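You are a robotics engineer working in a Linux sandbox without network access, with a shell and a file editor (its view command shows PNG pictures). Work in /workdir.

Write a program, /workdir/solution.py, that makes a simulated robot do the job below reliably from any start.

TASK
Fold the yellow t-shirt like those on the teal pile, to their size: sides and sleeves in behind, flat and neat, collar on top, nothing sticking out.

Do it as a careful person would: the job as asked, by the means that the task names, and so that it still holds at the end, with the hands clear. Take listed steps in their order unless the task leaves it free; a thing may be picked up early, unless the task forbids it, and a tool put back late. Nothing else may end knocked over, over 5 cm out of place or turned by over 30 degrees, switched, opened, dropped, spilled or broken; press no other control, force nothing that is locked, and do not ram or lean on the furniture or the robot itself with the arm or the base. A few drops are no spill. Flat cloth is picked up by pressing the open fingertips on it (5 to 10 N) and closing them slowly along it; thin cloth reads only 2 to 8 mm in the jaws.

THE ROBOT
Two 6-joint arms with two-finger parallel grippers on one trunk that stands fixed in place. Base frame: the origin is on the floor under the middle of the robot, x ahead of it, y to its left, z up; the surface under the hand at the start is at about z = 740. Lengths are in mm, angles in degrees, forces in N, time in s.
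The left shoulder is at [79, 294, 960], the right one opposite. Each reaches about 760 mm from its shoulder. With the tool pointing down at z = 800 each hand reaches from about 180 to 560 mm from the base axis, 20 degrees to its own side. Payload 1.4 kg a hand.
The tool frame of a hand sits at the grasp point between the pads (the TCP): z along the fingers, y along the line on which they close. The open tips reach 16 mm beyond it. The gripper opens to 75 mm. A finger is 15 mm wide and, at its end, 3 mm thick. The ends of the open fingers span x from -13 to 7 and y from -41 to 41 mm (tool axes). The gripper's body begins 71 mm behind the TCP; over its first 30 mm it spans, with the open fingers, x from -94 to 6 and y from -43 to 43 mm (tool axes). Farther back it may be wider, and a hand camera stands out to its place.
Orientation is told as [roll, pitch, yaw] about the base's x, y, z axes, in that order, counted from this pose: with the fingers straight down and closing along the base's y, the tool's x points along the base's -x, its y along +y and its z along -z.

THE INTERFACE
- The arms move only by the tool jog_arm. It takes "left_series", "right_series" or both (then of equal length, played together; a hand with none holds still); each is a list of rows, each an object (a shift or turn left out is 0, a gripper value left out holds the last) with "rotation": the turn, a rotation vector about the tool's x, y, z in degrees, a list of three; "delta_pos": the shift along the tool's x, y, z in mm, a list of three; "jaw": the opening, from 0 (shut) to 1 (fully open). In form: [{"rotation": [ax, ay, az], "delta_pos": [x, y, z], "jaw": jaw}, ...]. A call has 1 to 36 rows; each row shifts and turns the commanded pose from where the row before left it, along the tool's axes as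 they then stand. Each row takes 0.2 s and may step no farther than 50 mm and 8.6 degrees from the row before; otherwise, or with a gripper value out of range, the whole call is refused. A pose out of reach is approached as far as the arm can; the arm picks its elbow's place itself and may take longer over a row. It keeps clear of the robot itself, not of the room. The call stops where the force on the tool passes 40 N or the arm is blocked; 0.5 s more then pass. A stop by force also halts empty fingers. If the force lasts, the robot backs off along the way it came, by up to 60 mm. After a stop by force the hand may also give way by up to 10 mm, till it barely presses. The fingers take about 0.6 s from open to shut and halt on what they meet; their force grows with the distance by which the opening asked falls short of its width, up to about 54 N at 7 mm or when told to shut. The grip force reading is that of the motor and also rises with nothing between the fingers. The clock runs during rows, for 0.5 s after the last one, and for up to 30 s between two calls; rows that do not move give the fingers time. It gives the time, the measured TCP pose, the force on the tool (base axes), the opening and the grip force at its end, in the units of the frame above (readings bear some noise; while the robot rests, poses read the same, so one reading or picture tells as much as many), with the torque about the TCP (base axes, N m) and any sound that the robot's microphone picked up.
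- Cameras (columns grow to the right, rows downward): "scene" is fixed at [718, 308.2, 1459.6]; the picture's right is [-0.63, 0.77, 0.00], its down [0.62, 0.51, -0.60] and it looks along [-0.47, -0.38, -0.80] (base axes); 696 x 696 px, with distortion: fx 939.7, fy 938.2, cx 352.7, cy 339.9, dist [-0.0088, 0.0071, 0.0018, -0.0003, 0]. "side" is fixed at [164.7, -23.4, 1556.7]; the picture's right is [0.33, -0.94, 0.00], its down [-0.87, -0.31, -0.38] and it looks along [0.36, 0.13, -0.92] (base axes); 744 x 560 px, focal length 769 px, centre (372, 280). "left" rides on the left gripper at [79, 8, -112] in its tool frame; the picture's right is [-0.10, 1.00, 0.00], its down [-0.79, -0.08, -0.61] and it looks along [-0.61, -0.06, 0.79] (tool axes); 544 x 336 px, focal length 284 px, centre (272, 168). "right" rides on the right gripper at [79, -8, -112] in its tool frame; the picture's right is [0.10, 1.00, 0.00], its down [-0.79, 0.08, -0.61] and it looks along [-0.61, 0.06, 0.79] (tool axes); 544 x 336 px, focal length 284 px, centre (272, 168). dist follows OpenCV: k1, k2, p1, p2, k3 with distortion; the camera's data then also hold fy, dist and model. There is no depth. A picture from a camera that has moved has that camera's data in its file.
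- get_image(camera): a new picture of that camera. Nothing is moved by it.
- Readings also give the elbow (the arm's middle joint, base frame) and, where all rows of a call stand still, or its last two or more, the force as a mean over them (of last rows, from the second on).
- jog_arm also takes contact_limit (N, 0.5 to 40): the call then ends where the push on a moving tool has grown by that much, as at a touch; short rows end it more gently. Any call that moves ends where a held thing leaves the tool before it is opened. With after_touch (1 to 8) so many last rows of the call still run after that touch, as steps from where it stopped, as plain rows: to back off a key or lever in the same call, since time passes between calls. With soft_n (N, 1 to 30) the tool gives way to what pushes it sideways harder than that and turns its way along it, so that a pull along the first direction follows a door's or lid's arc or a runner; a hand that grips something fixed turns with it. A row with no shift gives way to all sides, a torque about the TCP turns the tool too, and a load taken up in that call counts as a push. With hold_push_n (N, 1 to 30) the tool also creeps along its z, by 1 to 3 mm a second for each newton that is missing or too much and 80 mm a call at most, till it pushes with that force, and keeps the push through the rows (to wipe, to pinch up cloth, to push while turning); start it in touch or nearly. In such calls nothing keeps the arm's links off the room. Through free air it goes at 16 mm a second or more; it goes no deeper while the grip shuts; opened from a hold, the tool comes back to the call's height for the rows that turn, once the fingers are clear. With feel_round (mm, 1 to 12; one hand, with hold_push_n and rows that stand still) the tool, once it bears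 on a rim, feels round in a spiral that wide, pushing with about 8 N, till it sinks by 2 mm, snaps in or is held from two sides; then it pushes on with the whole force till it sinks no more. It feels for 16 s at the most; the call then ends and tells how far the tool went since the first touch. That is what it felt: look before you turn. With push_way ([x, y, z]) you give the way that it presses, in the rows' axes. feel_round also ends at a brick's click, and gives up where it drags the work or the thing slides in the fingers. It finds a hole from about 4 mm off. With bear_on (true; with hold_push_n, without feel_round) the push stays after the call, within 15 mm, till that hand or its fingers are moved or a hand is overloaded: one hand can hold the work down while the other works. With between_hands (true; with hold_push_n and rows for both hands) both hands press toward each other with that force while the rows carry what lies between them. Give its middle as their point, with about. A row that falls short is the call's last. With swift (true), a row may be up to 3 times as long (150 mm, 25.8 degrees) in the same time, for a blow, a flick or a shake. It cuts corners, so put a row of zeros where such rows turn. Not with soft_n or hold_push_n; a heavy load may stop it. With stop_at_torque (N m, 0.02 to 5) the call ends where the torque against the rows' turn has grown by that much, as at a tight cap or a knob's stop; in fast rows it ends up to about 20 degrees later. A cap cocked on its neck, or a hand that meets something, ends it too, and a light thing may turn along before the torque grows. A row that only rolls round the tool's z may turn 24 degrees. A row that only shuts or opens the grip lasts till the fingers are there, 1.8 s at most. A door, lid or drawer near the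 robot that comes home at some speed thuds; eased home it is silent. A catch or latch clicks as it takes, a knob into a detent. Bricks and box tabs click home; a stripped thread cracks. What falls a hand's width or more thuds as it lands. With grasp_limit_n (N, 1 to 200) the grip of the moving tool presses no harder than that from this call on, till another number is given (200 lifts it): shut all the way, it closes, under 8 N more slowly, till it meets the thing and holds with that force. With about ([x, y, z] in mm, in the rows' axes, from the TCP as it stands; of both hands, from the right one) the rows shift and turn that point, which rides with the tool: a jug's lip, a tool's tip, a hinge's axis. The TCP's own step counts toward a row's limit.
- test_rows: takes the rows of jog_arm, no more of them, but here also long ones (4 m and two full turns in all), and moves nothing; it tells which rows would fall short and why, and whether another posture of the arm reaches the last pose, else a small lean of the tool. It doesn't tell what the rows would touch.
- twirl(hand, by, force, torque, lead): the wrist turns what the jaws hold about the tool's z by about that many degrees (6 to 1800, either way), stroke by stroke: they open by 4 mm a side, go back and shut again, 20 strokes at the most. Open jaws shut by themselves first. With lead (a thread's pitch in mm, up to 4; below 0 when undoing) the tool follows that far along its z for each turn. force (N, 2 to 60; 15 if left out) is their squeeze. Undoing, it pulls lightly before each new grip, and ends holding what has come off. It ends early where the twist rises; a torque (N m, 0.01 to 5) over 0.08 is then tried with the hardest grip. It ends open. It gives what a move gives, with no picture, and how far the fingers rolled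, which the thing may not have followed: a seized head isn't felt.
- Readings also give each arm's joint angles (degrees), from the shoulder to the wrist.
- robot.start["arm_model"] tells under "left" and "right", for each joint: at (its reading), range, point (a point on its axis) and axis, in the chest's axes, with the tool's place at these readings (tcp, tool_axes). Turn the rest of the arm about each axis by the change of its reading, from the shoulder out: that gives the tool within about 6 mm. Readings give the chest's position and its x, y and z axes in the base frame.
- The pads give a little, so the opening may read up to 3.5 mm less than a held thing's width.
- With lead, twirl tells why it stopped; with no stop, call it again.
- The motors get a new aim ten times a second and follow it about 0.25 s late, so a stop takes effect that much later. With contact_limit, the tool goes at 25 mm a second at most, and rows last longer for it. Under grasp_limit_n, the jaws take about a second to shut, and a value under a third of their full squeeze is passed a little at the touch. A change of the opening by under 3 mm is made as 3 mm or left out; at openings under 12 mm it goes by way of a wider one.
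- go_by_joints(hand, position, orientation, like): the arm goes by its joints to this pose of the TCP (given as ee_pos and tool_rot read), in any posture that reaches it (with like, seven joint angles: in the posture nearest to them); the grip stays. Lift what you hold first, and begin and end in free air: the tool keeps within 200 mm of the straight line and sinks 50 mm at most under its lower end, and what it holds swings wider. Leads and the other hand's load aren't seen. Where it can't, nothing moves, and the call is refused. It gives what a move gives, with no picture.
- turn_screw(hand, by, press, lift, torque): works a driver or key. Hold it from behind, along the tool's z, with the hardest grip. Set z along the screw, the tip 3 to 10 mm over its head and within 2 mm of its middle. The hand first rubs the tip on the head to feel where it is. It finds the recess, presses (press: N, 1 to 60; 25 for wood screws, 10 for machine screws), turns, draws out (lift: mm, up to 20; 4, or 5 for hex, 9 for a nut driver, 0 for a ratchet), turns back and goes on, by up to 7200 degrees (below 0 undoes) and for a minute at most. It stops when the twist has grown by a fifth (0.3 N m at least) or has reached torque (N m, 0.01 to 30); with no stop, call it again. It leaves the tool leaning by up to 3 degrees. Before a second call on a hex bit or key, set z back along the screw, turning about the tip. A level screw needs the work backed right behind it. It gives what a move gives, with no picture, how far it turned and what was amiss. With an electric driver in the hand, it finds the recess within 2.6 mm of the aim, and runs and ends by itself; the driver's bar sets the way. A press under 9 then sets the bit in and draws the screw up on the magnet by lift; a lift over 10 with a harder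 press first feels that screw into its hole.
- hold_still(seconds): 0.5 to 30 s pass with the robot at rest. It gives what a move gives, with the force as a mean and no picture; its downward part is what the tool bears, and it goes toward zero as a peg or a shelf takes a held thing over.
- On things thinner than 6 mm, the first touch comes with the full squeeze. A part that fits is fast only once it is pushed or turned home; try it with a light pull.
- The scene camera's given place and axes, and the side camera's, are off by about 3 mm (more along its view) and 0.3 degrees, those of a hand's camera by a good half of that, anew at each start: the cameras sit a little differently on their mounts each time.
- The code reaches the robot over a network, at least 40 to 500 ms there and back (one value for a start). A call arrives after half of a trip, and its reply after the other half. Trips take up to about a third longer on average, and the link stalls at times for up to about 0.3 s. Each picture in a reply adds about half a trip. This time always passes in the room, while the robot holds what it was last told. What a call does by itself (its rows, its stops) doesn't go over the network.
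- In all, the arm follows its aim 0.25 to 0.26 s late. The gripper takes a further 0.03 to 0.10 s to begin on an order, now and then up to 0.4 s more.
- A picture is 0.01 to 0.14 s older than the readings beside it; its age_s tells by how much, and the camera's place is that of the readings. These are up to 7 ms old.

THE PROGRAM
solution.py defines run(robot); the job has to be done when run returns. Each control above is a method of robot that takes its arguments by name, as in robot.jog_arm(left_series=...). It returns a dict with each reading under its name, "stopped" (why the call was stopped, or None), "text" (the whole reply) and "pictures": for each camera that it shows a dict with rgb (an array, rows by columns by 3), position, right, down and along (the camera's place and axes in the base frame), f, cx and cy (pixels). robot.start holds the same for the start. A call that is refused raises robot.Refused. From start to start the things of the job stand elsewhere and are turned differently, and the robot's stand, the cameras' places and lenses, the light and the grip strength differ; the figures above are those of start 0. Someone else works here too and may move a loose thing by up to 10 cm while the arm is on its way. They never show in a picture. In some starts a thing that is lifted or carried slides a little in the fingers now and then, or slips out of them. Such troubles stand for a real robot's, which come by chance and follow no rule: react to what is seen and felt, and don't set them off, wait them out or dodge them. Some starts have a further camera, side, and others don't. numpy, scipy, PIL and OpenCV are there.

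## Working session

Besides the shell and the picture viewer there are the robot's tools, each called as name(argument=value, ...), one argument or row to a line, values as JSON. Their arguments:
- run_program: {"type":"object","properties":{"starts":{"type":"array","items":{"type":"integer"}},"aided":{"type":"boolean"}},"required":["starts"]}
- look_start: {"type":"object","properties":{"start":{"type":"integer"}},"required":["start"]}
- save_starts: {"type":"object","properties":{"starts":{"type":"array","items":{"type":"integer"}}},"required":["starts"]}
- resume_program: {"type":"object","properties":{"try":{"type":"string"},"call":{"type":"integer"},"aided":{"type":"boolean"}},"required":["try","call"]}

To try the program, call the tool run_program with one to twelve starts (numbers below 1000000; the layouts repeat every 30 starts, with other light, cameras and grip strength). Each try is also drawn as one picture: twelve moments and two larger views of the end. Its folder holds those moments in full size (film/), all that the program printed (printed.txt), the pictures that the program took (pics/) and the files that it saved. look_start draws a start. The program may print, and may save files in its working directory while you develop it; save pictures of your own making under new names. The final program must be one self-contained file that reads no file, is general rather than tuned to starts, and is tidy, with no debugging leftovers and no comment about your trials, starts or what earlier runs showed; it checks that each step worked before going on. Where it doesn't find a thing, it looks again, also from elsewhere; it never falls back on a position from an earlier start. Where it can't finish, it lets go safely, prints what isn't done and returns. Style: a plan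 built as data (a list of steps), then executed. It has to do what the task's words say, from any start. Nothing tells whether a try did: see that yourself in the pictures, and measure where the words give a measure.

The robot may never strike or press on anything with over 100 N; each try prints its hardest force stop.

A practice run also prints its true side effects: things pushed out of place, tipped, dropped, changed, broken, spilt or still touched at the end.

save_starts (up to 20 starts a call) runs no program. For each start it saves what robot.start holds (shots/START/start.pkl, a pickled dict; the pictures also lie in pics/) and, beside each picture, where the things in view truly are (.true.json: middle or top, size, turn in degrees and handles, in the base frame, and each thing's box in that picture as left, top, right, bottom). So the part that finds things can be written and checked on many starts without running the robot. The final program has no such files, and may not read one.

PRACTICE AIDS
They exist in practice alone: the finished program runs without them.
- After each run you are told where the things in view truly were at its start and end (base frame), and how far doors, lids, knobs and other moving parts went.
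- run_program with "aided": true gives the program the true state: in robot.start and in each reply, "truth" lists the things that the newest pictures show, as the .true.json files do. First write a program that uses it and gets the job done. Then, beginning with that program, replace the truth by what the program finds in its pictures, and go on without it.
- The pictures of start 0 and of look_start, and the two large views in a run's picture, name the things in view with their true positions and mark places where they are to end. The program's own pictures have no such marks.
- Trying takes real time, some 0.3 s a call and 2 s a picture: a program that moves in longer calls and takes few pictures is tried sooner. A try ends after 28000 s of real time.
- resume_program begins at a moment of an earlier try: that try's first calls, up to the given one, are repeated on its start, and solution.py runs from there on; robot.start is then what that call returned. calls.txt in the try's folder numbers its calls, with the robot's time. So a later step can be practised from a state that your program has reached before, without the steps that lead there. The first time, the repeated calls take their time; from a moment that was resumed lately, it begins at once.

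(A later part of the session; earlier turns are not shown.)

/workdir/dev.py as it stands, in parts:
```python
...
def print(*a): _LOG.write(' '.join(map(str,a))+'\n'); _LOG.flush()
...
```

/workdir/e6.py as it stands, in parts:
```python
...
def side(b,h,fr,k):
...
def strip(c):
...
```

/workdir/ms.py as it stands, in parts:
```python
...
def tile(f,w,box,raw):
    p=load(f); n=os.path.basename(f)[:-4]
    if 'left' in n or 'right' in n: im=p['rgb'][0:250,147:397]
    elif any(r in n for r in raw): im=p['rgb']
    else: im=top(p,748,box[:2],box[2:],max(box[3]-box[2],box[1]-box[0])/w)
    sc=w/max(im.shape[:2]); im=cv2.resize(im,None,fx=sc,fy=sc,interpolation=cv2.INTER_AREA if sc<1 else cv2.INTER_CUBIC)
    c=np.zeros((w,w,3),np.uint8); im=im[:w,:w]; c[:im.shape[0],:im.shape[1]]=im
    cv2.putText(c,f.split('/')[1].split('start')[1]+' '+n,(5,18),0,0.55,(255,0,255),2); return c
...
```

View /workdir/view/z.png

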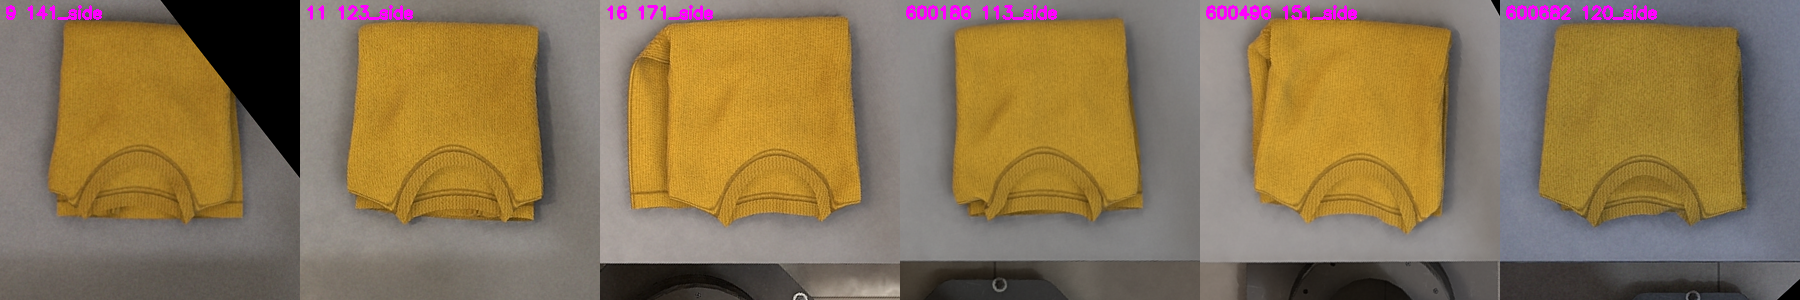

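```bash
cd /workdir && ls runs/033_start16/pics/*.png | xargs -n1 basename | tr '\n' ' '; echo; sed -n '/^\[57\] LOOK/,/^\[103\] LOOK/p' runs/033_start16/log.txt | cut -c1-200; cat st.py both.sh
```

```text
000_left.png 000_right.png 000_scene.png 000_side.png 002_side.png 003_scene.png 005_right.png 008_side.png 009_scene.png 011_right.png 014_side.png 015_scene.png 017_right.png 020_side.png 021_scene.png 023_right.png 026_side.png 027_scene.png 029_side.png 036_side.png 037_scene.png 040_side.png 041_right.png 043_left.png 046_right.png 047_left.png 053_side.png 054_left.png 058_left.png 068_side.png 069_scene.png 071_side.png 078_side.png 079_scene.png 082_side.png 083_left.png 085_right.png 088_left.png 089_right.png 092_left.png 093_right.png 102_side.png 103_scene.png 106_side.png 107_left.png 108_right.png 112_left.png 113_right.png 122_side.png 123_scene.png 125_side.png 131_side.png 132_scene.png 134_side.png 142_side.png 143_scene.png 144_side.png 145_scene.png 147_left.png 151_right.png 153_side.png 154_scene.png 156_left.png 160_right.png 162_side.png 163_scene.png 165_left.png 169_right.png 171_side.png 172_scene.png 174_left.png 178_right.png 
[57] LOOK ('right',) [259.0, 91.0] 2.3 seen 0.94 like 0.934 L [142, 142, 183, 227, 141] R [78, 75, 75, 78, 80] s 0 395 rect [396.0, 310.0]
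[58 324s t=93.8] slide:722 l cmd=[466.0, 205.0, 785.0] tip=[466.4, 205.1, 789.0] rot=[-0.0, -28.0, -43.0] F=[-1.0, 0.0, 2.0] w=36.0 g=0.0
[58 324s t=93.8] slide:722 r cmd=[466.0, 38.0, 785.0] tip=[463.3, 35.1, 785.1] rot=[0.0, -28.0, 47.0] F=[-2.0, -1.0, 0.0] w=36.4 g=0.1
[59] TRUTH top 764.0 c [464.0, 124.0, 744.0] [[266.0, 70.0, 764.0], [254.0, 232.0, 742.0], [557.0, 325.0, 742.0], [564.0, 165.0, 753.0]] [644.0, 97.0, 742.0]
[60 327s t=95.4] touch:284 l cmd=[466.0, 205.0, 745.0] tip=[466.8, 204.1, 748.1] rot=[-0.0, -28.0, -43.0] F=[-2.0, 1.0, 3.0] w=36.0 g=0.1
[60 327s t=95.4] touch:284 r cmd=[466.0, 38.0, 745.0] tip=[466.8, 38.4, 748.9] rot=[0.0, -28.0, 47.0] F=[-0.0, -0.0, 2.0] w=36.4 g=0.0
[61 346s t=98.8] slide:728 l cmd=[462.0, 92.0, 728.0] tip=[470.1, 90.8, 737.9] rot=[-0.0, -26.0, -45.0] F=[-2.0, 2.0, 5.0] w=36.0 g=0.1
[61 346s t=98.8] slide:728 r cmd=[455.0, -92.0, 729.0] tip=[470.2, -74.5, 746.0] rot=[1.0, -29.0, 44.0] F=[2.0, 2.0, 3.0] w=35.6 g=0.1
[62 354s t=100.5] slide:729 l cmd=[470.0, 91.0, 768.0] tip=[467.9, 92.3, 764.1] rot=[-0.0, -28.0, -45.0] F=[0.0, -0.0, -1.0] w=36.0 g=0.0
[62 354s t=100.5] slide:729 r cmd=[470.0, -74.0, 776.0] tip=[467.4, -75.4, 771.6] rot=[1.0, -28.0, 44.0] F=[-1.0, 0.0, -2.0] w=35.6 g=0.1
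SLID to [266.0, -8.0] 0.0
[63 357s t=103.5] park:296 l cmd=[270.0, 480.0, 930.0] tip=[270.4, 479.1, 928.3] rot=[-0.0, 0.0, 30.0] F=[-3.0, -2.0, -2.0] w=36.0 g=0.0
[63 357s t=103.5] park:296 r cmd=[270.0, -480.0, 930.0] tip=[270.5, -478.9, 930.8] rot=[0.0, -0.0, -30.0] F=[-3.0, 2.0, -1.0] w=35.6 g=0.1
[64] TRUTH top 763.0 c [467.0, 19.0, 745.0] [[273.0, -27.0, 763.0], [275.0, 136.0, 742.0], [539.0, 217.0, 742.0], [558.0, 63.0, 754.0]] [643.0, 0.0, 742.0]
[65] LOOK ('right',) [260.0, -14.0] 3.0 seen 0.89 like 0.891 L [137, 140, 170, 205, 129] R [73, 78, 78, 78, 78] s 3 392 rect [390.0, 303.0]
[66 362s t=107.6] pinch:583 l cmd=[519.0, 290.0, 864.0] tip=[517.0, 290.8, 865.5] rot=[-0.0, -9.0, 35.0] F=[-9.0, 0.0, -2.0] w=38.9 g=0.0
[66 362s t=107.6] pinch:583 r cmd=[274.0, 21.0, 860.0] tip=[273.3, 17.4, 860.1] rot=[0.0, -0.0, 3.0] F=[-3.0, -3.0, 0.0] w=39.6 g=0.1
[67 362s t=109.0] set_down:550 l cmd=[519.0, 200.0, 761.0] tip=[519.9, 197.1, 765.5] rot=[-0.0, -10.0, 35.0] F=[-5.0, 2.0, 2.0] w=38.9 g=0.1
[67 362s t=109.0] set_down:550 r cmd=[274.0, 111.0, 757.0] tip=[272.6, 108.0, 759.5] rot=[0.0, 0.0, 3.0] F=[3.0, 3.0, -1.0] w=39.6 g=0.0
[68] TRUTH top 763.0 c [467.0, 19.0, 745.0] [[273.0, -27.0, 763.0], [275.0, 136.0, 742.0], [539.0, 217.0, 742.0], [558.0, 63.0, 754.0]] [643.0, 0.0, 742.0]
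[69] OFFSET left 0 [4.0, 5.0] tip [520.0, 197.0, 766.0]
[70] OFFSET right 0 [2.0, 0.0] tip [273.0, 108.0, 760.0]
[71 365s t=110.5] set_down:559 l cmd=[515.0, 197.0, 761.0] tip=[512.3, 196.3, 758.7] rot=[0.0, -9.0, 35.0] F=[4.0, 0.0, -0.0] w=38.9 g=0.0
[71 365s t=110.5] set_down:559 r cmd=[275.0, 113.0, 757.0] tip=[273.8, 111.4, 757.4] rot=[0.0, 0.0, 3.0] F=[-4.0, -8.0, 1.0] w=39.6 g=0.0
[72 369s t=111.5] touch:284 l cmd=[515.0, 197.0, 740.0] tip=[515.3, 196.4, 744.6] rot=[-1.0, -10.0, 36.0] F=[-0.0, 0.0, 1.0] w=38.9 g=0.0
[72 369s t=111.5] touch:284 r cmd=[275.0, 113.0, 738.0] tip=[275.1, 113.5, 745.1] rot=[0.0, 0.0, 3.0] F=[0.0, -2.0, 4.0] w=39.6 g=0.1
[73] OFFSET left 0 [4.0, 6.0] tip [515.0, 196.0, 745.0]
[74] OFFSET right 0 [2.0, 3.0] tip [275.0, 113.0, 745.0]
[75 377s t=112.8] set_down:559 l cmd=[515.0, 194.0, 761.0] tip=[510.2, 193.4, 754.1] rot=[0.0, -9.0, 35.0] F=[-1.0, 1.0, -1.0] w=38.9 g=0.0
[75 377s t=112.8] set_down:559 r cmd=[275.0, 108.0, 757.0] tip=[271.7, 105.5, 752.6] rot=[-1.0, 0.0, 3.0] F=[2.0, 4.0, -1.0] w=39.6 g=0.1
[76 384s t=113.8] touch:284 l cmd=[515.0, 194.0, 740.0] tip=[516.5, 192.0, 745.1] rot=[-1.0, -10.0, 36.0] F=[-4.0, 2.0, 1.0] w=38.9 g=0.1
[76 384s t=113.8] touch:284 r cmd=[275.0, 108.0, 738.0] tip=[273.8, 109.0, 745.4] rot=[0.0, -0.0, 3.0] F=[0.0, -0.0, 3.0] w=39.6 g=0.0
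[77] OFFSET left 0 [4.0, 6.0] tip [516.0, 192.0, 745.0]
[78] OFFSET right 0 [1.0, 2.0] tip [274.0, 109.0, 745.0]
[79 409s t=118.2] pinch:588 l cmd=[507.0, 184.0, 715.0] tip=[518.9, 183.3, 739.4] rot=[1.0, -9.0, 36.0] F=[-3.0, 3.0, 8.0] w=3.2 g=43.6
[79 409s t=118.2] pinch:588 r cmd=[270.0, 77.0, 719.0] tip=[274.5, 101.0, 744.0] rot=[2.0, -1.0, 3.0] F=[-0.0, 4.0, 8.0] w=3.2 g=41.8
[80 415s t=119.2] pinch:589 l cmd=[519.0, 183.0, 738.0] tip=[519.0, 183.2, 739.9] rot=[-0.0, -10.0, 36.0] F=[2.0, -0.0, 2.0] w=3.2 g=43.2
[80 415s t=119.2] pinch:589 r cmd=[274.0, 101.0, 743.0] tip=[272.9, 102.1, 746.2] rot=[1.0, 0.0, 3.0] F=[-1.0, -1.0, 1.0] w=3.2 g=41.6
PINCHED [('left', 3.2, 43.2), ('right', 3.2, 41.6)]
[81 435s t=122.8] carry:607 l cmd=[538.0, 6.0, 762.0] tip=[535.3, 8.9, 761.0] rot=[-0.0, -25.0, -29.0] F=[-6.0, 5.0, 0.0] w=2.9 g=42.1
[81 435s t=122.8] carry:607 r cmd=[275.0, 64.0, 762.0] tip=[272.4, 62.7, 759.9] rot=[34.0, 0.0, 3.0] F=[1.0, 1.0, -0.0] w=2.9 g=40.9
[82 441s t=123.8] lay_down:620 l cmd=[538.0, 6.0, 762.0] tip=[535.9, 8.2, 761.7] rot=[-0.0, -25.0, -29.0] F=[-2.0, 2.0, 0.0] w=22.0 g=0.0
[82 441s t=123.8] lay_down:620 r cmd=[275.0, 64.0, 762.0] tip=[272.5, 62.4, 759.8] rot=[34.0, 0.0, 3.0] F=[-0.0, -0.0, -0.0] w=22.0 g=0.0
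[83 447s t=125.2] lay_down:621 l cmd=[524.0, -9.0, 807.0] tip=[521.9, -11.7, 801.9] rot=[-0.0, -26.0, -30.0] F=[6.0, -5.0, -2.0] w=22.0 g=0.0
[83 447s t=125.2] lay_down:621 r cmd=[277.0, 23.0, 807.0] tip=[275.8, 22.9, 804.5] rot=[35.0, -0.0, 3.0] F=[-0.0, 2.0, -1.0] w=22.0 g=0.0
[84 450s t=128.6] park:296 l cmd=[270.0, 480.0, 930.0] tip=[268.1, 478.1, 929.0] rot=[-0.0, 0.0, 30.0] F=[-3.0, -3.0, -2.0] w=22.0 g=0.1
[84 450s t=128.6] park:296 r cmd=[270.0, -480.0, 930.0] tip=[268.7, -478.1, 929.8] rot=[0.0, -0.0, -30.0] F=[-5.0, 3.0, -1.0] w=22.0 g=0.1
[85] TRUTH top 767.0 c [463.0, 7.0, 747.0] [[266.0, -17.0, 763.0], [268.0, 116.0, 750.0], [544.0, -20.0, 761.0], [557.0, 63.0, 753.0]] [641.0, -1.0, 742.0]
[86] LOOK ('left', 'right') [259.0, 16.0] -1.3 seen 0.97 like 0.916 L [108, 94, 86, 85, 86] R [91, 90, 87, 84, 82] s 3 392 rect [390.0, 201.0]
[87 454s t=132.6] pinch:583 l cmd=[609.0, 173.0, 873.0] tip=[608.2, 176.3, 876.1] rot=[0.0, -32.0, -56.0] F=[-11.0, 0.0, -1.0] w=42.8 g=0.0
[87 454s t=132.6] pinch:583 r cmd=[623.0, -153.0, 874.0] tip=[623.4, -156.2, 876.9] rot=[-1.0, -34.0, 54.0] F=[-3.0, 0.0, 0.0] w=42.8 g=0.0
[88 455s t=134.0] set_down:550 l cmd=[609.0, 83.0, 770.0] tip=[610.5, 81.1, 774.6] rot=[-0.0, -32.0, -56.0] F=[0.0, 0.0, 1.0] w=42.8 g=0.0
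[88 455s t=134.0] set_down:550 r cmd=[623.0, -63.0, 771.0] tip=[623.5, -62.3, 775.4] rot=[-0.0, -34.0, 54.0] F=[-4.0, -1.0, 1.0] w=42.8 g=0.0
[89] TRUTH top 767.0 c [463.0, 7.0, 747.0] [[266.0, -17.0, 763.0], [268.0, 116.0, 750.0], [544.0, -20.0, 761.0], [557.0, 63.0, 753.0]] [641.0, -1.0, 742.0]
[90] OFFSET left 0 [2.0, -3.0] tip [610.0, 81.0, 775.0]
[91] OFFSET right 0 [-5.0, 5.0] tip [623.0, -62.0, 775.0]
[92 458s t=135.5] set_down:559 l cmd=[606.0, 88.0, 770.0] tip=[603.2, 86.1, 763.7] rot=[-1.0, -32.0, -56.0] F=[3.0, -1.0, -0.0] w=42.8 g=0.1
[92 458s t=135.5] set_down:559 r cmd=[628.0, -68.0, 771.0] tip=[625.4, -67.0, 772.1] rot=[-0.0, -34.0, 54.0] F=[-5.0, -1.0, -0.0] w=42.8 g=0.0
[93 462s t=136.7] touch:284 l cmd=[606.0, 88.0, 746.0] tip=[605.5, 84.4, 751.1] rot=[-0.0, -32.0, -56.0] F=[4.0, -1.0, 0.0] w=42.8 g=0.0
[93 462s t=136.7] touch:284 r cmd=[628.0, -68.0, 746.0] tip=[627.8, -67.1, 751.7] rot=[-0.0, -34.0, 54.0] F=[1.0, 1.0, 1.0] w=42.8 g=0.0
[94] OFFSET left 0 [1.0, -6.0] tip [606.0, 84.0, 751.0]
[95] OFFSET right 0 [-7.0, 8.0] tip [628.0, -67.0, 752.0]
[96 517s t=145.8] pinch:588 l cmd=[558.0, 89.0, 704.0] tip=[591.2, 78.0, 738.5] rot=[0.0, -32.0, -56.0] F=[3.0, 0.0, 6.0] w=3.6 g=25.0
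[96 517s t=145.8] pinch:588 r cmd=[580.0, -72.0, 700.0] tip=[617.6, -57.7, 746.3] rot=[-1.0, -35.0, 54.0] F=[5.0, 1.0, 7.0] w=3.6 g=20.4
[97 525s t=147.0] pinch:589 l cmd=[591.0, 78.0, 738.0] tip=[593.2, 76.4, 740.1] rot=[0.0, -33.0, -56.0] F=[0.0, 1.0, 1.0] w=3.6 g=24.5
[97 525s t=147.0] pinch:589 r cmd=[618.0, -58.0, 745.0] tip=[620.8, -56.5, 749.8] rot=[-1.0, -35.0, 54.0] F=[-3.0, -2.0, 1.0] w=3.6 g=20.9
PINCHED [('left', 3.6, 24.5), ('right', 3.6, 20.9)]
[98 560s t=152.6] carry:607 l cmd=[313.0, 87.0, 770.0] tip=[312.1, 87.8, 771.7] rot=[22.0, -28.0, -132.0] F=[0.0, -0.0, 2.0] w=3.2 g=23.9
[98 560s t=152.6] carry:607 r cmd=[284.0, -53.0, 780.0] tip=[285.0, -53.7, 780.8] rot=[-23.0, -28.0, 129.0] F=[-3.0, -0.0, 2.0] w=3.6 g=20.7
[99 566s t=153.6] lay_down:620 l cmd=[313.0, 87.0, 770.0] tip=[312.7, 86.8, 771.8] rot=[23.0, -28.0, -132.0] F=[1.0, -0.0, 2.0] w=26.3 g=0.0
[99 566s t=153.6] lay_down:620 r cmd=[284.0, -53.0, 780.0] tip=[284.2, -53.1, 780.7] rot=[-23.0, -28.0, 129.0] F=[1.0, 0.0, 1.0] w=26.6 g=0.1
[100 573s t=155.0] lay_down:621 l cmd=[298.0, 114.0, 819.0] tip=[294.8, 114.0, 817.1] rot=[22.0, -28.0, -132.0] F=[2.0, -0.0, -3.0] w=26.3 g=0.0
[100 573s t=155.0] lay_down:621 r cmd=[268.0, -79.0, 829.0] tip=[264.7, -80.1, 825.0] rot=[-22.0, -28.0, 130.0] F=[-1.0, -1.0, -2.0] w=26.6 g=0.1
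[101 576s t=159.8] park:296 l cmd=[270.0, 480.0, 930.0] tip=[267.5, 478.1, 928.8] rot=[-0.0, 0.0, 30.0] F=[-3.0, -2.0, -1.0] w=26.3 g=0.0
[101 576s t=159.8] park:296 r cmd=[270.0, -480.0, 930.0] tip=[267.3, -478.9, 929.7] rot=[0.0, -0.0, -30.0] F=[-4.0, 3.0, -2.0] w=26.6 g=0.1
[102] TRUTH top 779.0 c [354.0, 8.0, 752.0] [[266.0, -17.0, 753.0], [265.0, 132.0, 747.0], [339.0, -5.0, 744.0], [318.0, 51.0, 752.0]] [260.0, -4.0, 750.0]
[103] LOOK ('left', 'right', 'collar') [244.0, 17.0] 0.0 seen 0.96 like 0.832 L [92, 118, 119, 118] R [96, 94, 96, 96] s 4 198 rect [195.0, 215.0]
import sys,glob,re,numpy as np,cv2
from ms import tile
# the side picture of the last look in a stage
rs=sorted(glob.glob('runs/'+sys.argv[1]+'*'),key=lambda r:int(re.search(r'start(\d+)',r)[1])); stage=sys.argv[2]; which=[int(a) for a in sys.argv[3:]] or [-1]
T={k:[] for k in which}
for r in rs:
    ns=[]; c=0
    for l in open(r+'/log.txt'):
        c+='TRUTH' in l or 'SIDEPIC' in l
        m=re.search(r'\[(\d+)\] LOOK \((.*?)\)',l)
        if m and ''.join(x.strip(" '")[:1] for x in m[2].split(','))==stage: ns.append(c)
    for k in which:
        if not ns or not -len(ns)<=k<len(ns): T[k].append(None); continue
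        f=sorted(glob.glob(r+'/pics/*side.png'))[ns[k]]
        T[k].append(tile(f,300,(225,515,-145,145),()) if 'c' in stage else tile(f,420,(245,665,-210,210),())[:,90:330] if stage=='lr' else tile(f,320,(235,685,-190,260),()))
z=next(t for k in which for t in T[k] if t is not None)*0; rows=[]
for i in range(0,len(rs),6):
    for k in which:
        t=[z if a is None else a for a in T[k][i:i+6]]; rows.append(np.hstack(t+[z]*(6-len(t))))
cv2.imwrite('view/z.png',np.vstack(rows)[:,:,::-1])
python3 st.py $1 lr; cp view/z.png view/z1.png; python3 st.py $1 lrc $2; python3 -c "
import cv2,numpy as np
a=cv2.imread('view/z1.png'); b=cv2.imread('view/z.png')
a=np.hstack([a[:420],a[420:]]); a=cv2.resize(a,(1800,int(420*1800/a.shape[1])),interpolation=cv2.INTER_AREA)
cv2.imwrite('view/z.png',np.vstack([a,b]))"
```

```bash
cd /workdir && python3 - <<'E'
import cv2,numpy as np
from ms import tile
rows=[]
for run,fs in (('033_start16',['036_side','068_side','078_side','102_side']),):
    rows.append(np.hstack([tile(f'runs/{run}/pics/{f}.png',450,(220,700,-160,320),()) for f in fs]))
import glob
fs=sorted(glob.glob('runs/033_start600496/pics/*side.png')); print([f[-12:] for f in fs])
rows.append(np.hstack([tile(fs[k],450,(220,700,-160,320),()) for k in (7,10,12,14)]))
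T=[cv2.resize(cv2.imread(f'runs/033_start16/pics/{f}.png')[:,:,::-1],(450,278)) for f in ('005_right','085_right','093_right','078_side')]
rows.append(np.hstack(T))
cv2.imwrite('view/z.png',np.vstack(rows)[:,:,::-1])
E
```

```text
['000_side.png', '002_side.png', '008_side.png', '014_side.png', '020_side.png', '026_side.png', '029_side.png', '036_side.png', '041_side.png', '057_side.png', '073_side.png', '076_side.png', '083_side.png', '087_side.png', '103_side.png', '107_side.png', '131_side.png', '134_side.png', '140_side.png', '143_side.png', '151_side.png']
```

View /workdir/view/z.png

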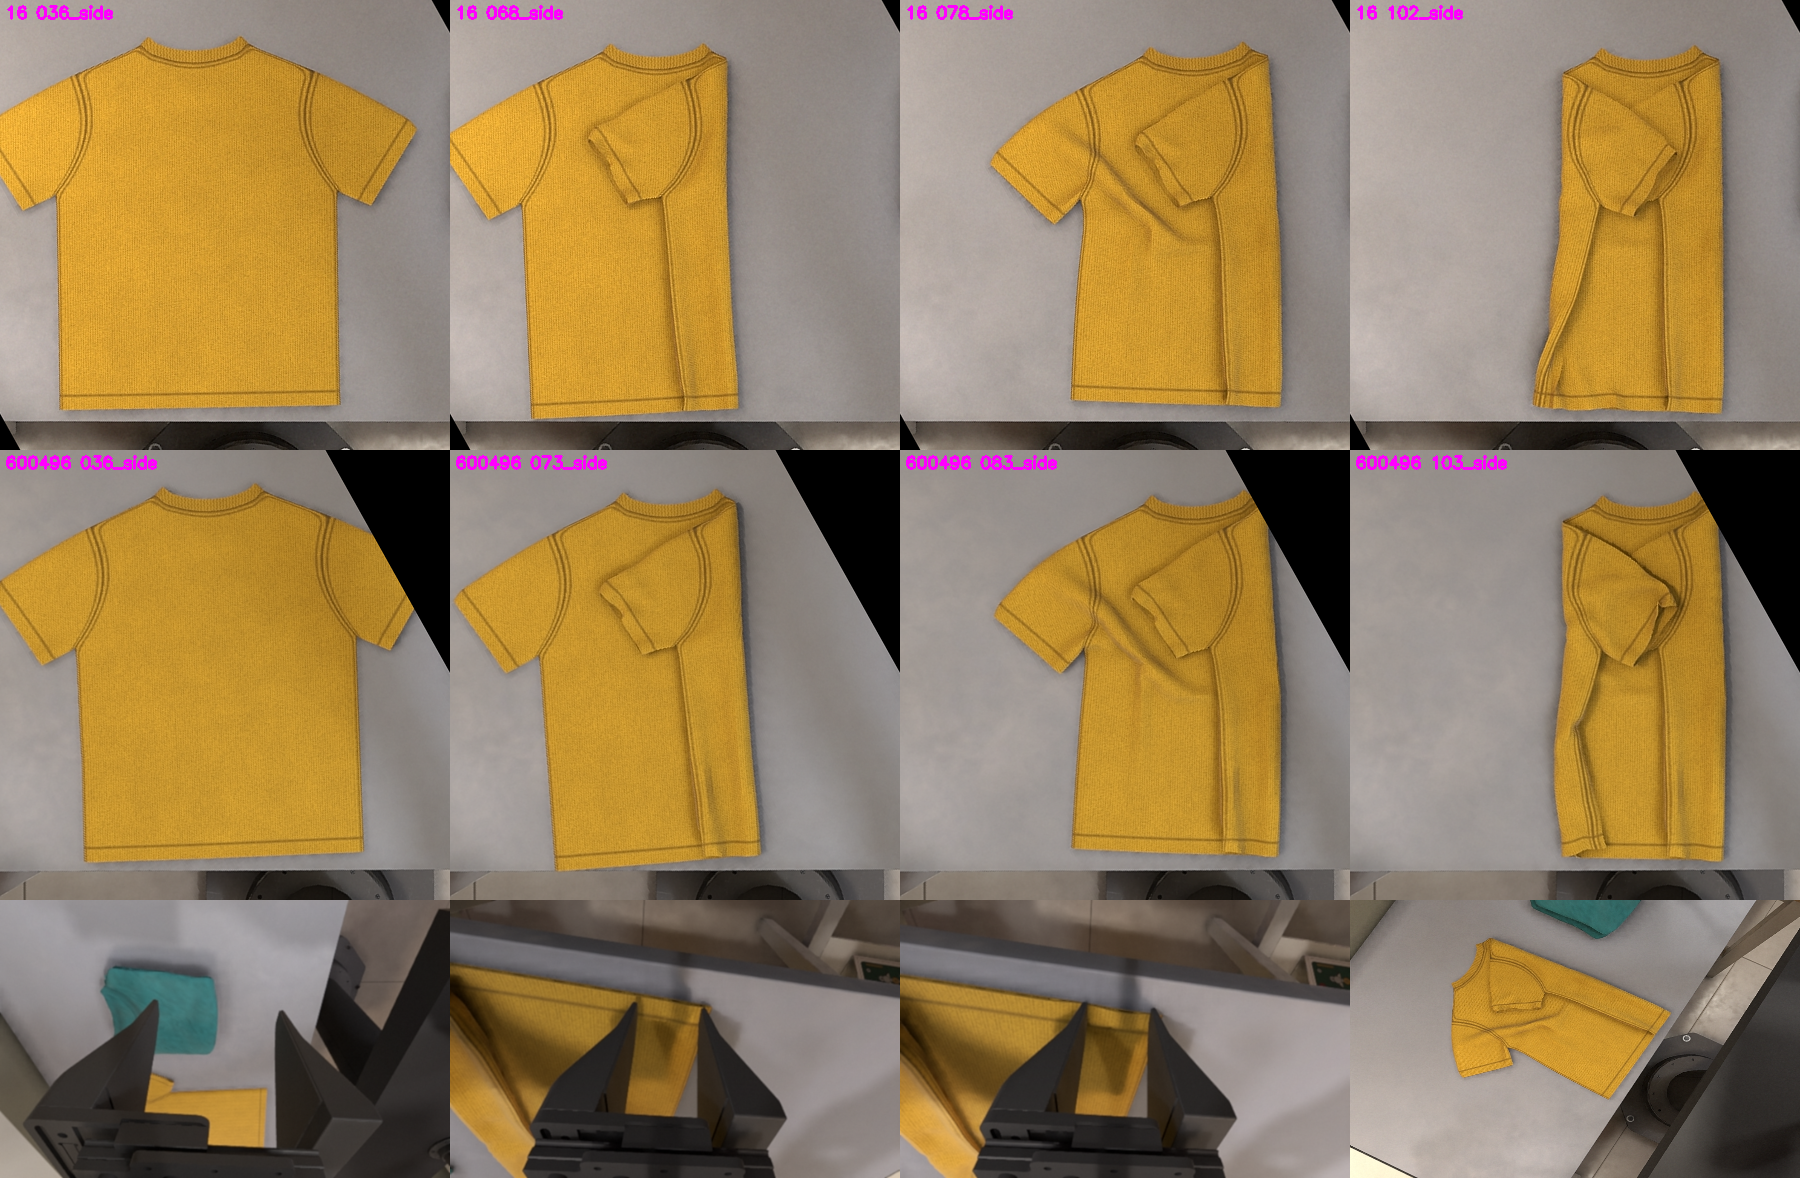

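```bash
cd /workdir && sed -n '/^\[31\] LOOK/,/^\[57\] LOOK/p' runs/033_start16/log.txt | cut -c1-170 | grep -v park; cat > hemf.py <<'E'
import re,glob,sys,numpy as np
R=[]
for d in sorted(x for a in sys.argv[1:] for x in glob.glob('/workdir/runs/'+a+'_*')):
    T=None;prev=None;off={};pin={};land={};tries=0;inj=False
    for l in open(d+'/log.txt'):
        m=re.search(r'TRUTH top (\S+) c (\[.*?\]) (\[\[.*\]\]) (\[.*\])',l)
        if m: T=np.array(eval(m[3]))
        inj|='INJECTED' in l
        m=re.search(r'OFFSET (\w+) \S+ (\[.*?\])',l)
        if m: off[m[1][0]]=np.array(eval(m[2]))
        m=re.search(r'\] (\w+):\d+ (\w) cmd=(\[.*?\]) tip=(\[.*?\])',l)
        if m and m[1]=='pinch':
            pin[m[2]]=np.array(eval(m[4])); tries+= 'w=20.' in l or 'w=19.' in l
        if m and m[1]=='carry': land[m[2]]=np.array(eval(m[4]))
        m=re.search(r'LOOK \((.*?)\) (\[.*?\]) (\S+).* L (\[.*?\]) R (\[.*?\])',l)
        if m:
            st=''.join(x.strip(" '")[:1] for x in m[1].split(','))
            if prev and T is not None and prev[1] is not None and (prev[0],st) in(('','r'),('r','lr')) and not inj:
                sg,h,k=(-1,'l',0) if st=='r' else (1,'r',1)
                if h not in pin or h not in land: continue
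                th=np.radians(prev[2]); v=sg*np.array([-np.sin(th),np.cos(th)]); o=np.array(prev[3])
                prof=eval(m[5] if st=='r' else m[4])
                R.append((d[14:],st,tries,(pin[h][:2]+off[h]-o)@v,(land[h][:2]+off[h]-o)@v,(pin[h]-land[h])[:2]@v,(prev[1][k,:2]-T[k,:2])@v,(T[1-k,:2]-prev[1][1-k,:2])@v,(T[k,:2]-T[1-k,:2])@v,T[k,2]-740,prof[0],prof[1],prof[2],(pin[h][:2]-o)@np.array([np.cos(th),np.sin(th)])))
            prev=(st,T,float(m[3]),eval(m[2])); tries=0; pin={}; land={}
print('run st retries tpin tland travel cornertravel othermoved gap z prof spin')
for st in('r','lr'):
    A=sorted([r for r in R if r[1]==st],key=lambda r:r[5])
    for r in A[:14]+A[-5:]: print('%-18s %2s %d'%r[:3],*['%4.0f'%x for x in r[3:]])
    print(len(A),np.round(np.mean([r[2:] for r in A],0),1),np.round(np.std([r[2:] for r in A],0),1))
E
python3 hemf.py 025 026 029 030 033
```

```text
[31] LOOK () [266.0, 107.0] 1.0 seen 0.99 like 0.988 L [150, 150, 190, 234, 147] R [149, 149, 191, 232, 145] s 0 395 rect [396.0, 472.0]
[32 85s t=53.8] pinch:583 l cmd=[288.0, 61.0, 860.0] tip=[287.4, 60.9, 861.1] rot=[-0.0, 0.0, 1.0] F=[-4.0, 4.0, -1.0] w=40.0 g=0.1
[32 85s t=53.8] pinch:583 r cmd=[552.0, -194.0, 868.0] tip=[550.2, -194.2, 869.2] rot=[0.0, -20.0, -32.0] F=[2.0, 0.0, -0.0] w=38.9 g=0.0
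[33 86s t=55.2] set_down:550 l cmd=[288.0, -29.0, 757.0] tip=[287.8, -29.6, 760.5] rot=[-0.0, 0.0, 1.0] F=[-0.0, 0.0, 1.0] w=40.0 g=0.0
[33 86s t=55.2] set_down:550 r cmd=[552.0, -104.0, 765.0] tip=[552.5, -103.2, 767.8] rot=[0.0, -20.0, -32.0] F=[-3.0, -2.0, 1.0] w=38.9 g=0.1
[34] TRUTH top 747.0 c [471.0, 108.0, 742.0] [[270.0, -46.0, 742.0], [264.0, 255.0, 742.0], [568.0, 340.0, 743.0], [576.0, -120.0, 743.0]] [651.0, 111.0, 742.0]
[35] OFFSET right 0 [6.0, 4.0] tip [552.0, -103.0, 768.0]
[36] OFFSET left 0 [-4.0, -5.0] tip [288.0, -30.0, 761.0]
[37 90s t=56.7] set_down:559 l cmd=[293.0, -24.0, 757.0] tip=[291.1, -26.4, 759.4] rot=[-0.0, 0.0, 1.0] F=[1.0, -2.0, 0.0] w=40.0 g=0.0
[37 90s t=56.7] set_down:559 r cmd=[546.0, -108.0, 765.0] tip=[546.4, -105.6, 763.4] rot=[-0.0, -18.0, -31.0] F=[1.0, 1.0, -0.0] w=38.9 g=0.0
[38 93s t=57.7] touch:284 l cmd=[293.0, -24.0, 738.0] tip=[291.8, -27.2, 743.6] rot=[-0.0, 0.0, 1.0] F=[-1.0, -0.0, 3.0] w=40.0 g=0.0
[38 93s t=57.7] touch:284 r cmd=[546.0, -108.0, 742.0] tip=[547.4, -105.9, 747.9] rot=[0.0, -19.0, -32.0] F=[1.0, 0.0, 0.0] w=38.9 g=0.2
[39] OFFSET right 0 [6.0, 4.0] tip [547.0, -106.0, 748.0]
[40] OFFSET left 0 [-6.0, -5.0] tip [292.0, -27.0, 744.0]
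[41 125s t=62.5] pinch:588 l cmd=[286.0, 2.0, 723.0] tip=[291.4, -16.4, 741.6] rot=[-1.0, 0.0, 1.0] F=[0.0, -1.0, 8.0] w=0.0 g=45.3
[41 125s t=62.5] pinch:588 r cmd=[533.0, -100.0, 711.0] tip=[549.9, -96.6, 742.1] rot=[-2.0, -17.0, -31.0] F=[-3.0, -2.0, 8.0] w=2.5 g=58.6
[42 132s t=63.5] pinch:589 l cmd=[291.0, -16.0, 741.0] tip=[291.1, -18.4, 745.5] rot=[-1.0, 0.0, 1.0] F=[-2.0, 3.0, 1.0] w=0.0 g=45.7
[42 132s t=63.5] pinch:589 r cmd=[550.0, -97.0, 741.0] tip=[551.5, -97.7, 743.9] rot=[0.0, -18.0, -32.0] F=[4.0, 2.0, 2.0] w=2.5 g=59.0
[43 136s t=64.5] pinch:593 l cmd=[291.0, -16.0, 771.0] tip=[290.4, -14.8, 767.4] rot=[0.0, 0.0, 1.0] F=[-0.0, 1.0, -2.0] w=20.2 g=0.0
[44 141s t=65.5] set_down:550 l cmd=[288.0, -26.0, 757.0] tip=[290.6, -27.2, 760.9] rot=[-1.0, -0.0, 1.0] F=[1.0, -2.0, 1.0] w=47.2 g=0.2
[45] TRUTH top 757.0 c [468.0, 96.0, 742.0] [[269.0, -56.0, 742.0], [261.0, 241.0, 742.0], [566.0, 328.0, 742.0], [570.0, -118.0, 745.0]] [645.0, 97.0, 742.0]
[46] OFFSET left 0 [-3.0, 5.0] tip [291.0, -27.0, 761.0]
[47 148s t=66.9] set_down:559 l cmd=[289.0, -29.0, 757.0] tip=[289.5, -28.4, 758.4] rot=[-0.0, 0.0, 1.0] F=[-3.0, 4.0, 0.0] w=47.2 g=0.1
[48 154s t=67.9] touch:284 l cmd=[289.0, -29.0, 738.0] tip=[291.0, -30.2, 744.0] rot=[-0.0, 0.0, 1.0] F=[2.0, -2.0, 3.0] w=47.2 g=0.1
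[49] OFFSET left 0 [-4.0, 7.0] tip [291.0, -30.0, 744.0]
[50 223s t=76.9] pinch:588 l cmd=[286.0, 3.0, 724.0] tip=[292.0, -18.6, 742.0] rot=[-2.0, 0.0, 1.0] F=[1.0, -3.0, 7.0] w=4.3 g=16.4
[51 236s t=77.9] pinch:589 l cmd=[292.0, -19.0, 741.0] tip=[290.0, -19.8, 743.5] rot=[-1.0, 1.0, 1.0] F=[-1.0, 2.0, 1.0] w=4.3 g=15.4
PINCHED [('right', 2.5, 59.2), ('left', 4.3, 15.4)]
[52 294s t=82.0] carry:607 l cmd=[287.0, 39.0, 760.0] tip=[288.2, 38.9, 760.4] rot=[-35.0, -0.0, 1.0] F=[-3.0, -1.0, 2.0] w=4.0 g=14.3
[52 294s t=82.0] carry:607 r cmd=[559.0, 127.0, 766.0] tip=[556.8, 122.3, 766.4] rot=[0.0, -41.0, 33.0] F=[-7.0, -7.0, 1.0] w=2.5 g=59.1
[53 308s t=83.8] lay_down:620 l cmd=[287.0, 39.0, 760.0] tip=[287.3, 39.4, 760.0] rot=[-35.0, -0.0, 1.0] F=[0.0, -0.0, -0.0] w=22.0 g=0.1
[53 308s t=83.8] lay_down:620 r cmd=[559.0, 127.0, 766.0] tip=[557.1, 120.7, 766.5] rot=[0.0, -41.0, 32.0] F=[0.0, 1.0, 0.0] w=21.6 g=0.1
[54 313s t=85.2] lay_down:621 l cmd=[286.0, 80.0, 805.0] tip=[284.4, 79.8, 802.1] rot=[-35.0, 0.0, 1.0] F=[-0.0, -0.0, -2.0] w=22.0 g=0.0
[54 313s t=85.2] lay_down:621 r cmd=[542.0, 141.0, 811.0] tip=[541.0, 141.4, 806.9] rot=[0.0, -42.0, 33.0] F=[8.0, 8.0, -1.0] w=21.6 g=0.1
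[56] TRUTH top 764.0 c [464.0, 124.0, 744.0] [[266.0, 70.0, 764.0], [254.0, 232.0, 742.0], [557.0, 325.0, 742.0], [564.0, 165.0, 753.0]] [644.0, 97.0, 742.0]
[57] LOOK ('right',) [259.0, 91.0] 2.3 seen 0.94 like 0.934 L [142, 142, 183, 227, 141] R [78, 75, 75, 78, 80] s 0 395 rect [396.0, 310.0]
run st retries tpin tland travel cornertravel othermoved gap z prof spin
026_start0          r 0  122   69   53   87    8  176   12   86   82   84   23
030_start29         r 1  117   63   54   99   25  177   19   82   80   79   18
029_start16         r 1  124   67   58  104   20  177   17   76   80   76   21
026_start6          r 0  122   64   58   90    8  203   14   89   83   80   18
030_start16         r 1  119   60   59  119   22  160   10   82   78   77   27
033_start16         r 1  120   61   59  116   23  162   24   78   75   75   22
030_start6          r 0  122   61   62   97    9  195   17   84   80   78   17
026_start12         r 0  121   59   62  104   10  188   18   86   82   80   17
026_start8          r 1  122   59   63  100   20  181   21   78   81   79   21
033_start600496     r 1  124   60   64  117   23  161   19   78   75   75   24
026_start9          r 0  124   59   65   94    9  199   15   86   78   91   21
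029_start20         r 0  123   58   65  102    6  193   22   86   82   79   12
026_start19         r 0  126   60   66  102   12  187   18   85   81   78   23
030_start20         r 0  122   56   66  104    7  190   22   86   81   78   15
026_start21         r 0  128   49   79  118   10  173   17   82   82   81   20
026_start10         r 0  128   47   81  122   10  169   15   77   80   80   13
033_start11         r 0  129   46   83  112   11  179   14   81   79   78   14
030_start5          r 0  130   45   84  114   12  174   16   80   82   82   15
026_start1          r 0  129   44   85  108    9  183   12   85   85   82   11
38 [  0.2 125.1  55.2  70.  107.   11.6 181.8  16.1  82.8  80.5  79.6  17.9] [0.4 3.3 5.9 8.4 8.1 4.9 9.7 3.4 3.1 2.5 3.6 4.2]
033_start16        lr 0  117   78   39   20   10  133   10  108   94   86   19
026_start2         lr 0  120   79   41   83   14   86   18   84   85   84   19
026_start10        lr 0  119   75   44   87    0   82   16   87   89   90   19
029_start5         lr 0  115   68   48   95    4   81   21   82   81   84   14
030_start14        lr 0  124   68   55   86    7   79   14   86   85   86   14
030_start5         lr 0  118   62   55   99    2   73   18   85   82   81   15
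026_start7         lr 0  126   69   56  100   10   65   11   87   82   79   24
026_start21        lr 0  120   64   57  102   10   61   16   85   82   77   13
029_start26        lr 0  120   63   57  102    8   78   18   84   85   83   14
029_start13        lr 0  122   65   57  101    9   82   17   86   86   85   17
030_start11        lr 0  127   69   58   99    5   75   18   86   85   83   21
026_start8         lr 0  125   66   59   81    4   98   16   84   86   85   16
033_start600496    lr 0  126   66   60   81    6   75   13   84   92   83   20
030_start29        lr 0  126   66   60  101    7   68   20   84   84   85   13
030_start6         lr 0  131   52   79  121    9   67   15   80   85   82   20
029_start16        lr 0  136   56   79  122    4   54   13   80   90   84   19
030_start4         lr 0  128   47   82  131   12   45   13   82   80   77   24
030_start9         lr 0  127   45   82  122    6   59   17   84   83   83   17
026_start6         lr 0  135   51   84  123   10   72   12   80   86   86   20
35 [  0.  125.6  60.3  65.2 100.5   7.5  73.8  16.7  84.4  84.6  82.8  17.7] [ 0.   4.7  8.9 11.9 18.9  3.  14.8  3.6  4.8  3.4  3.1  3.6]
```

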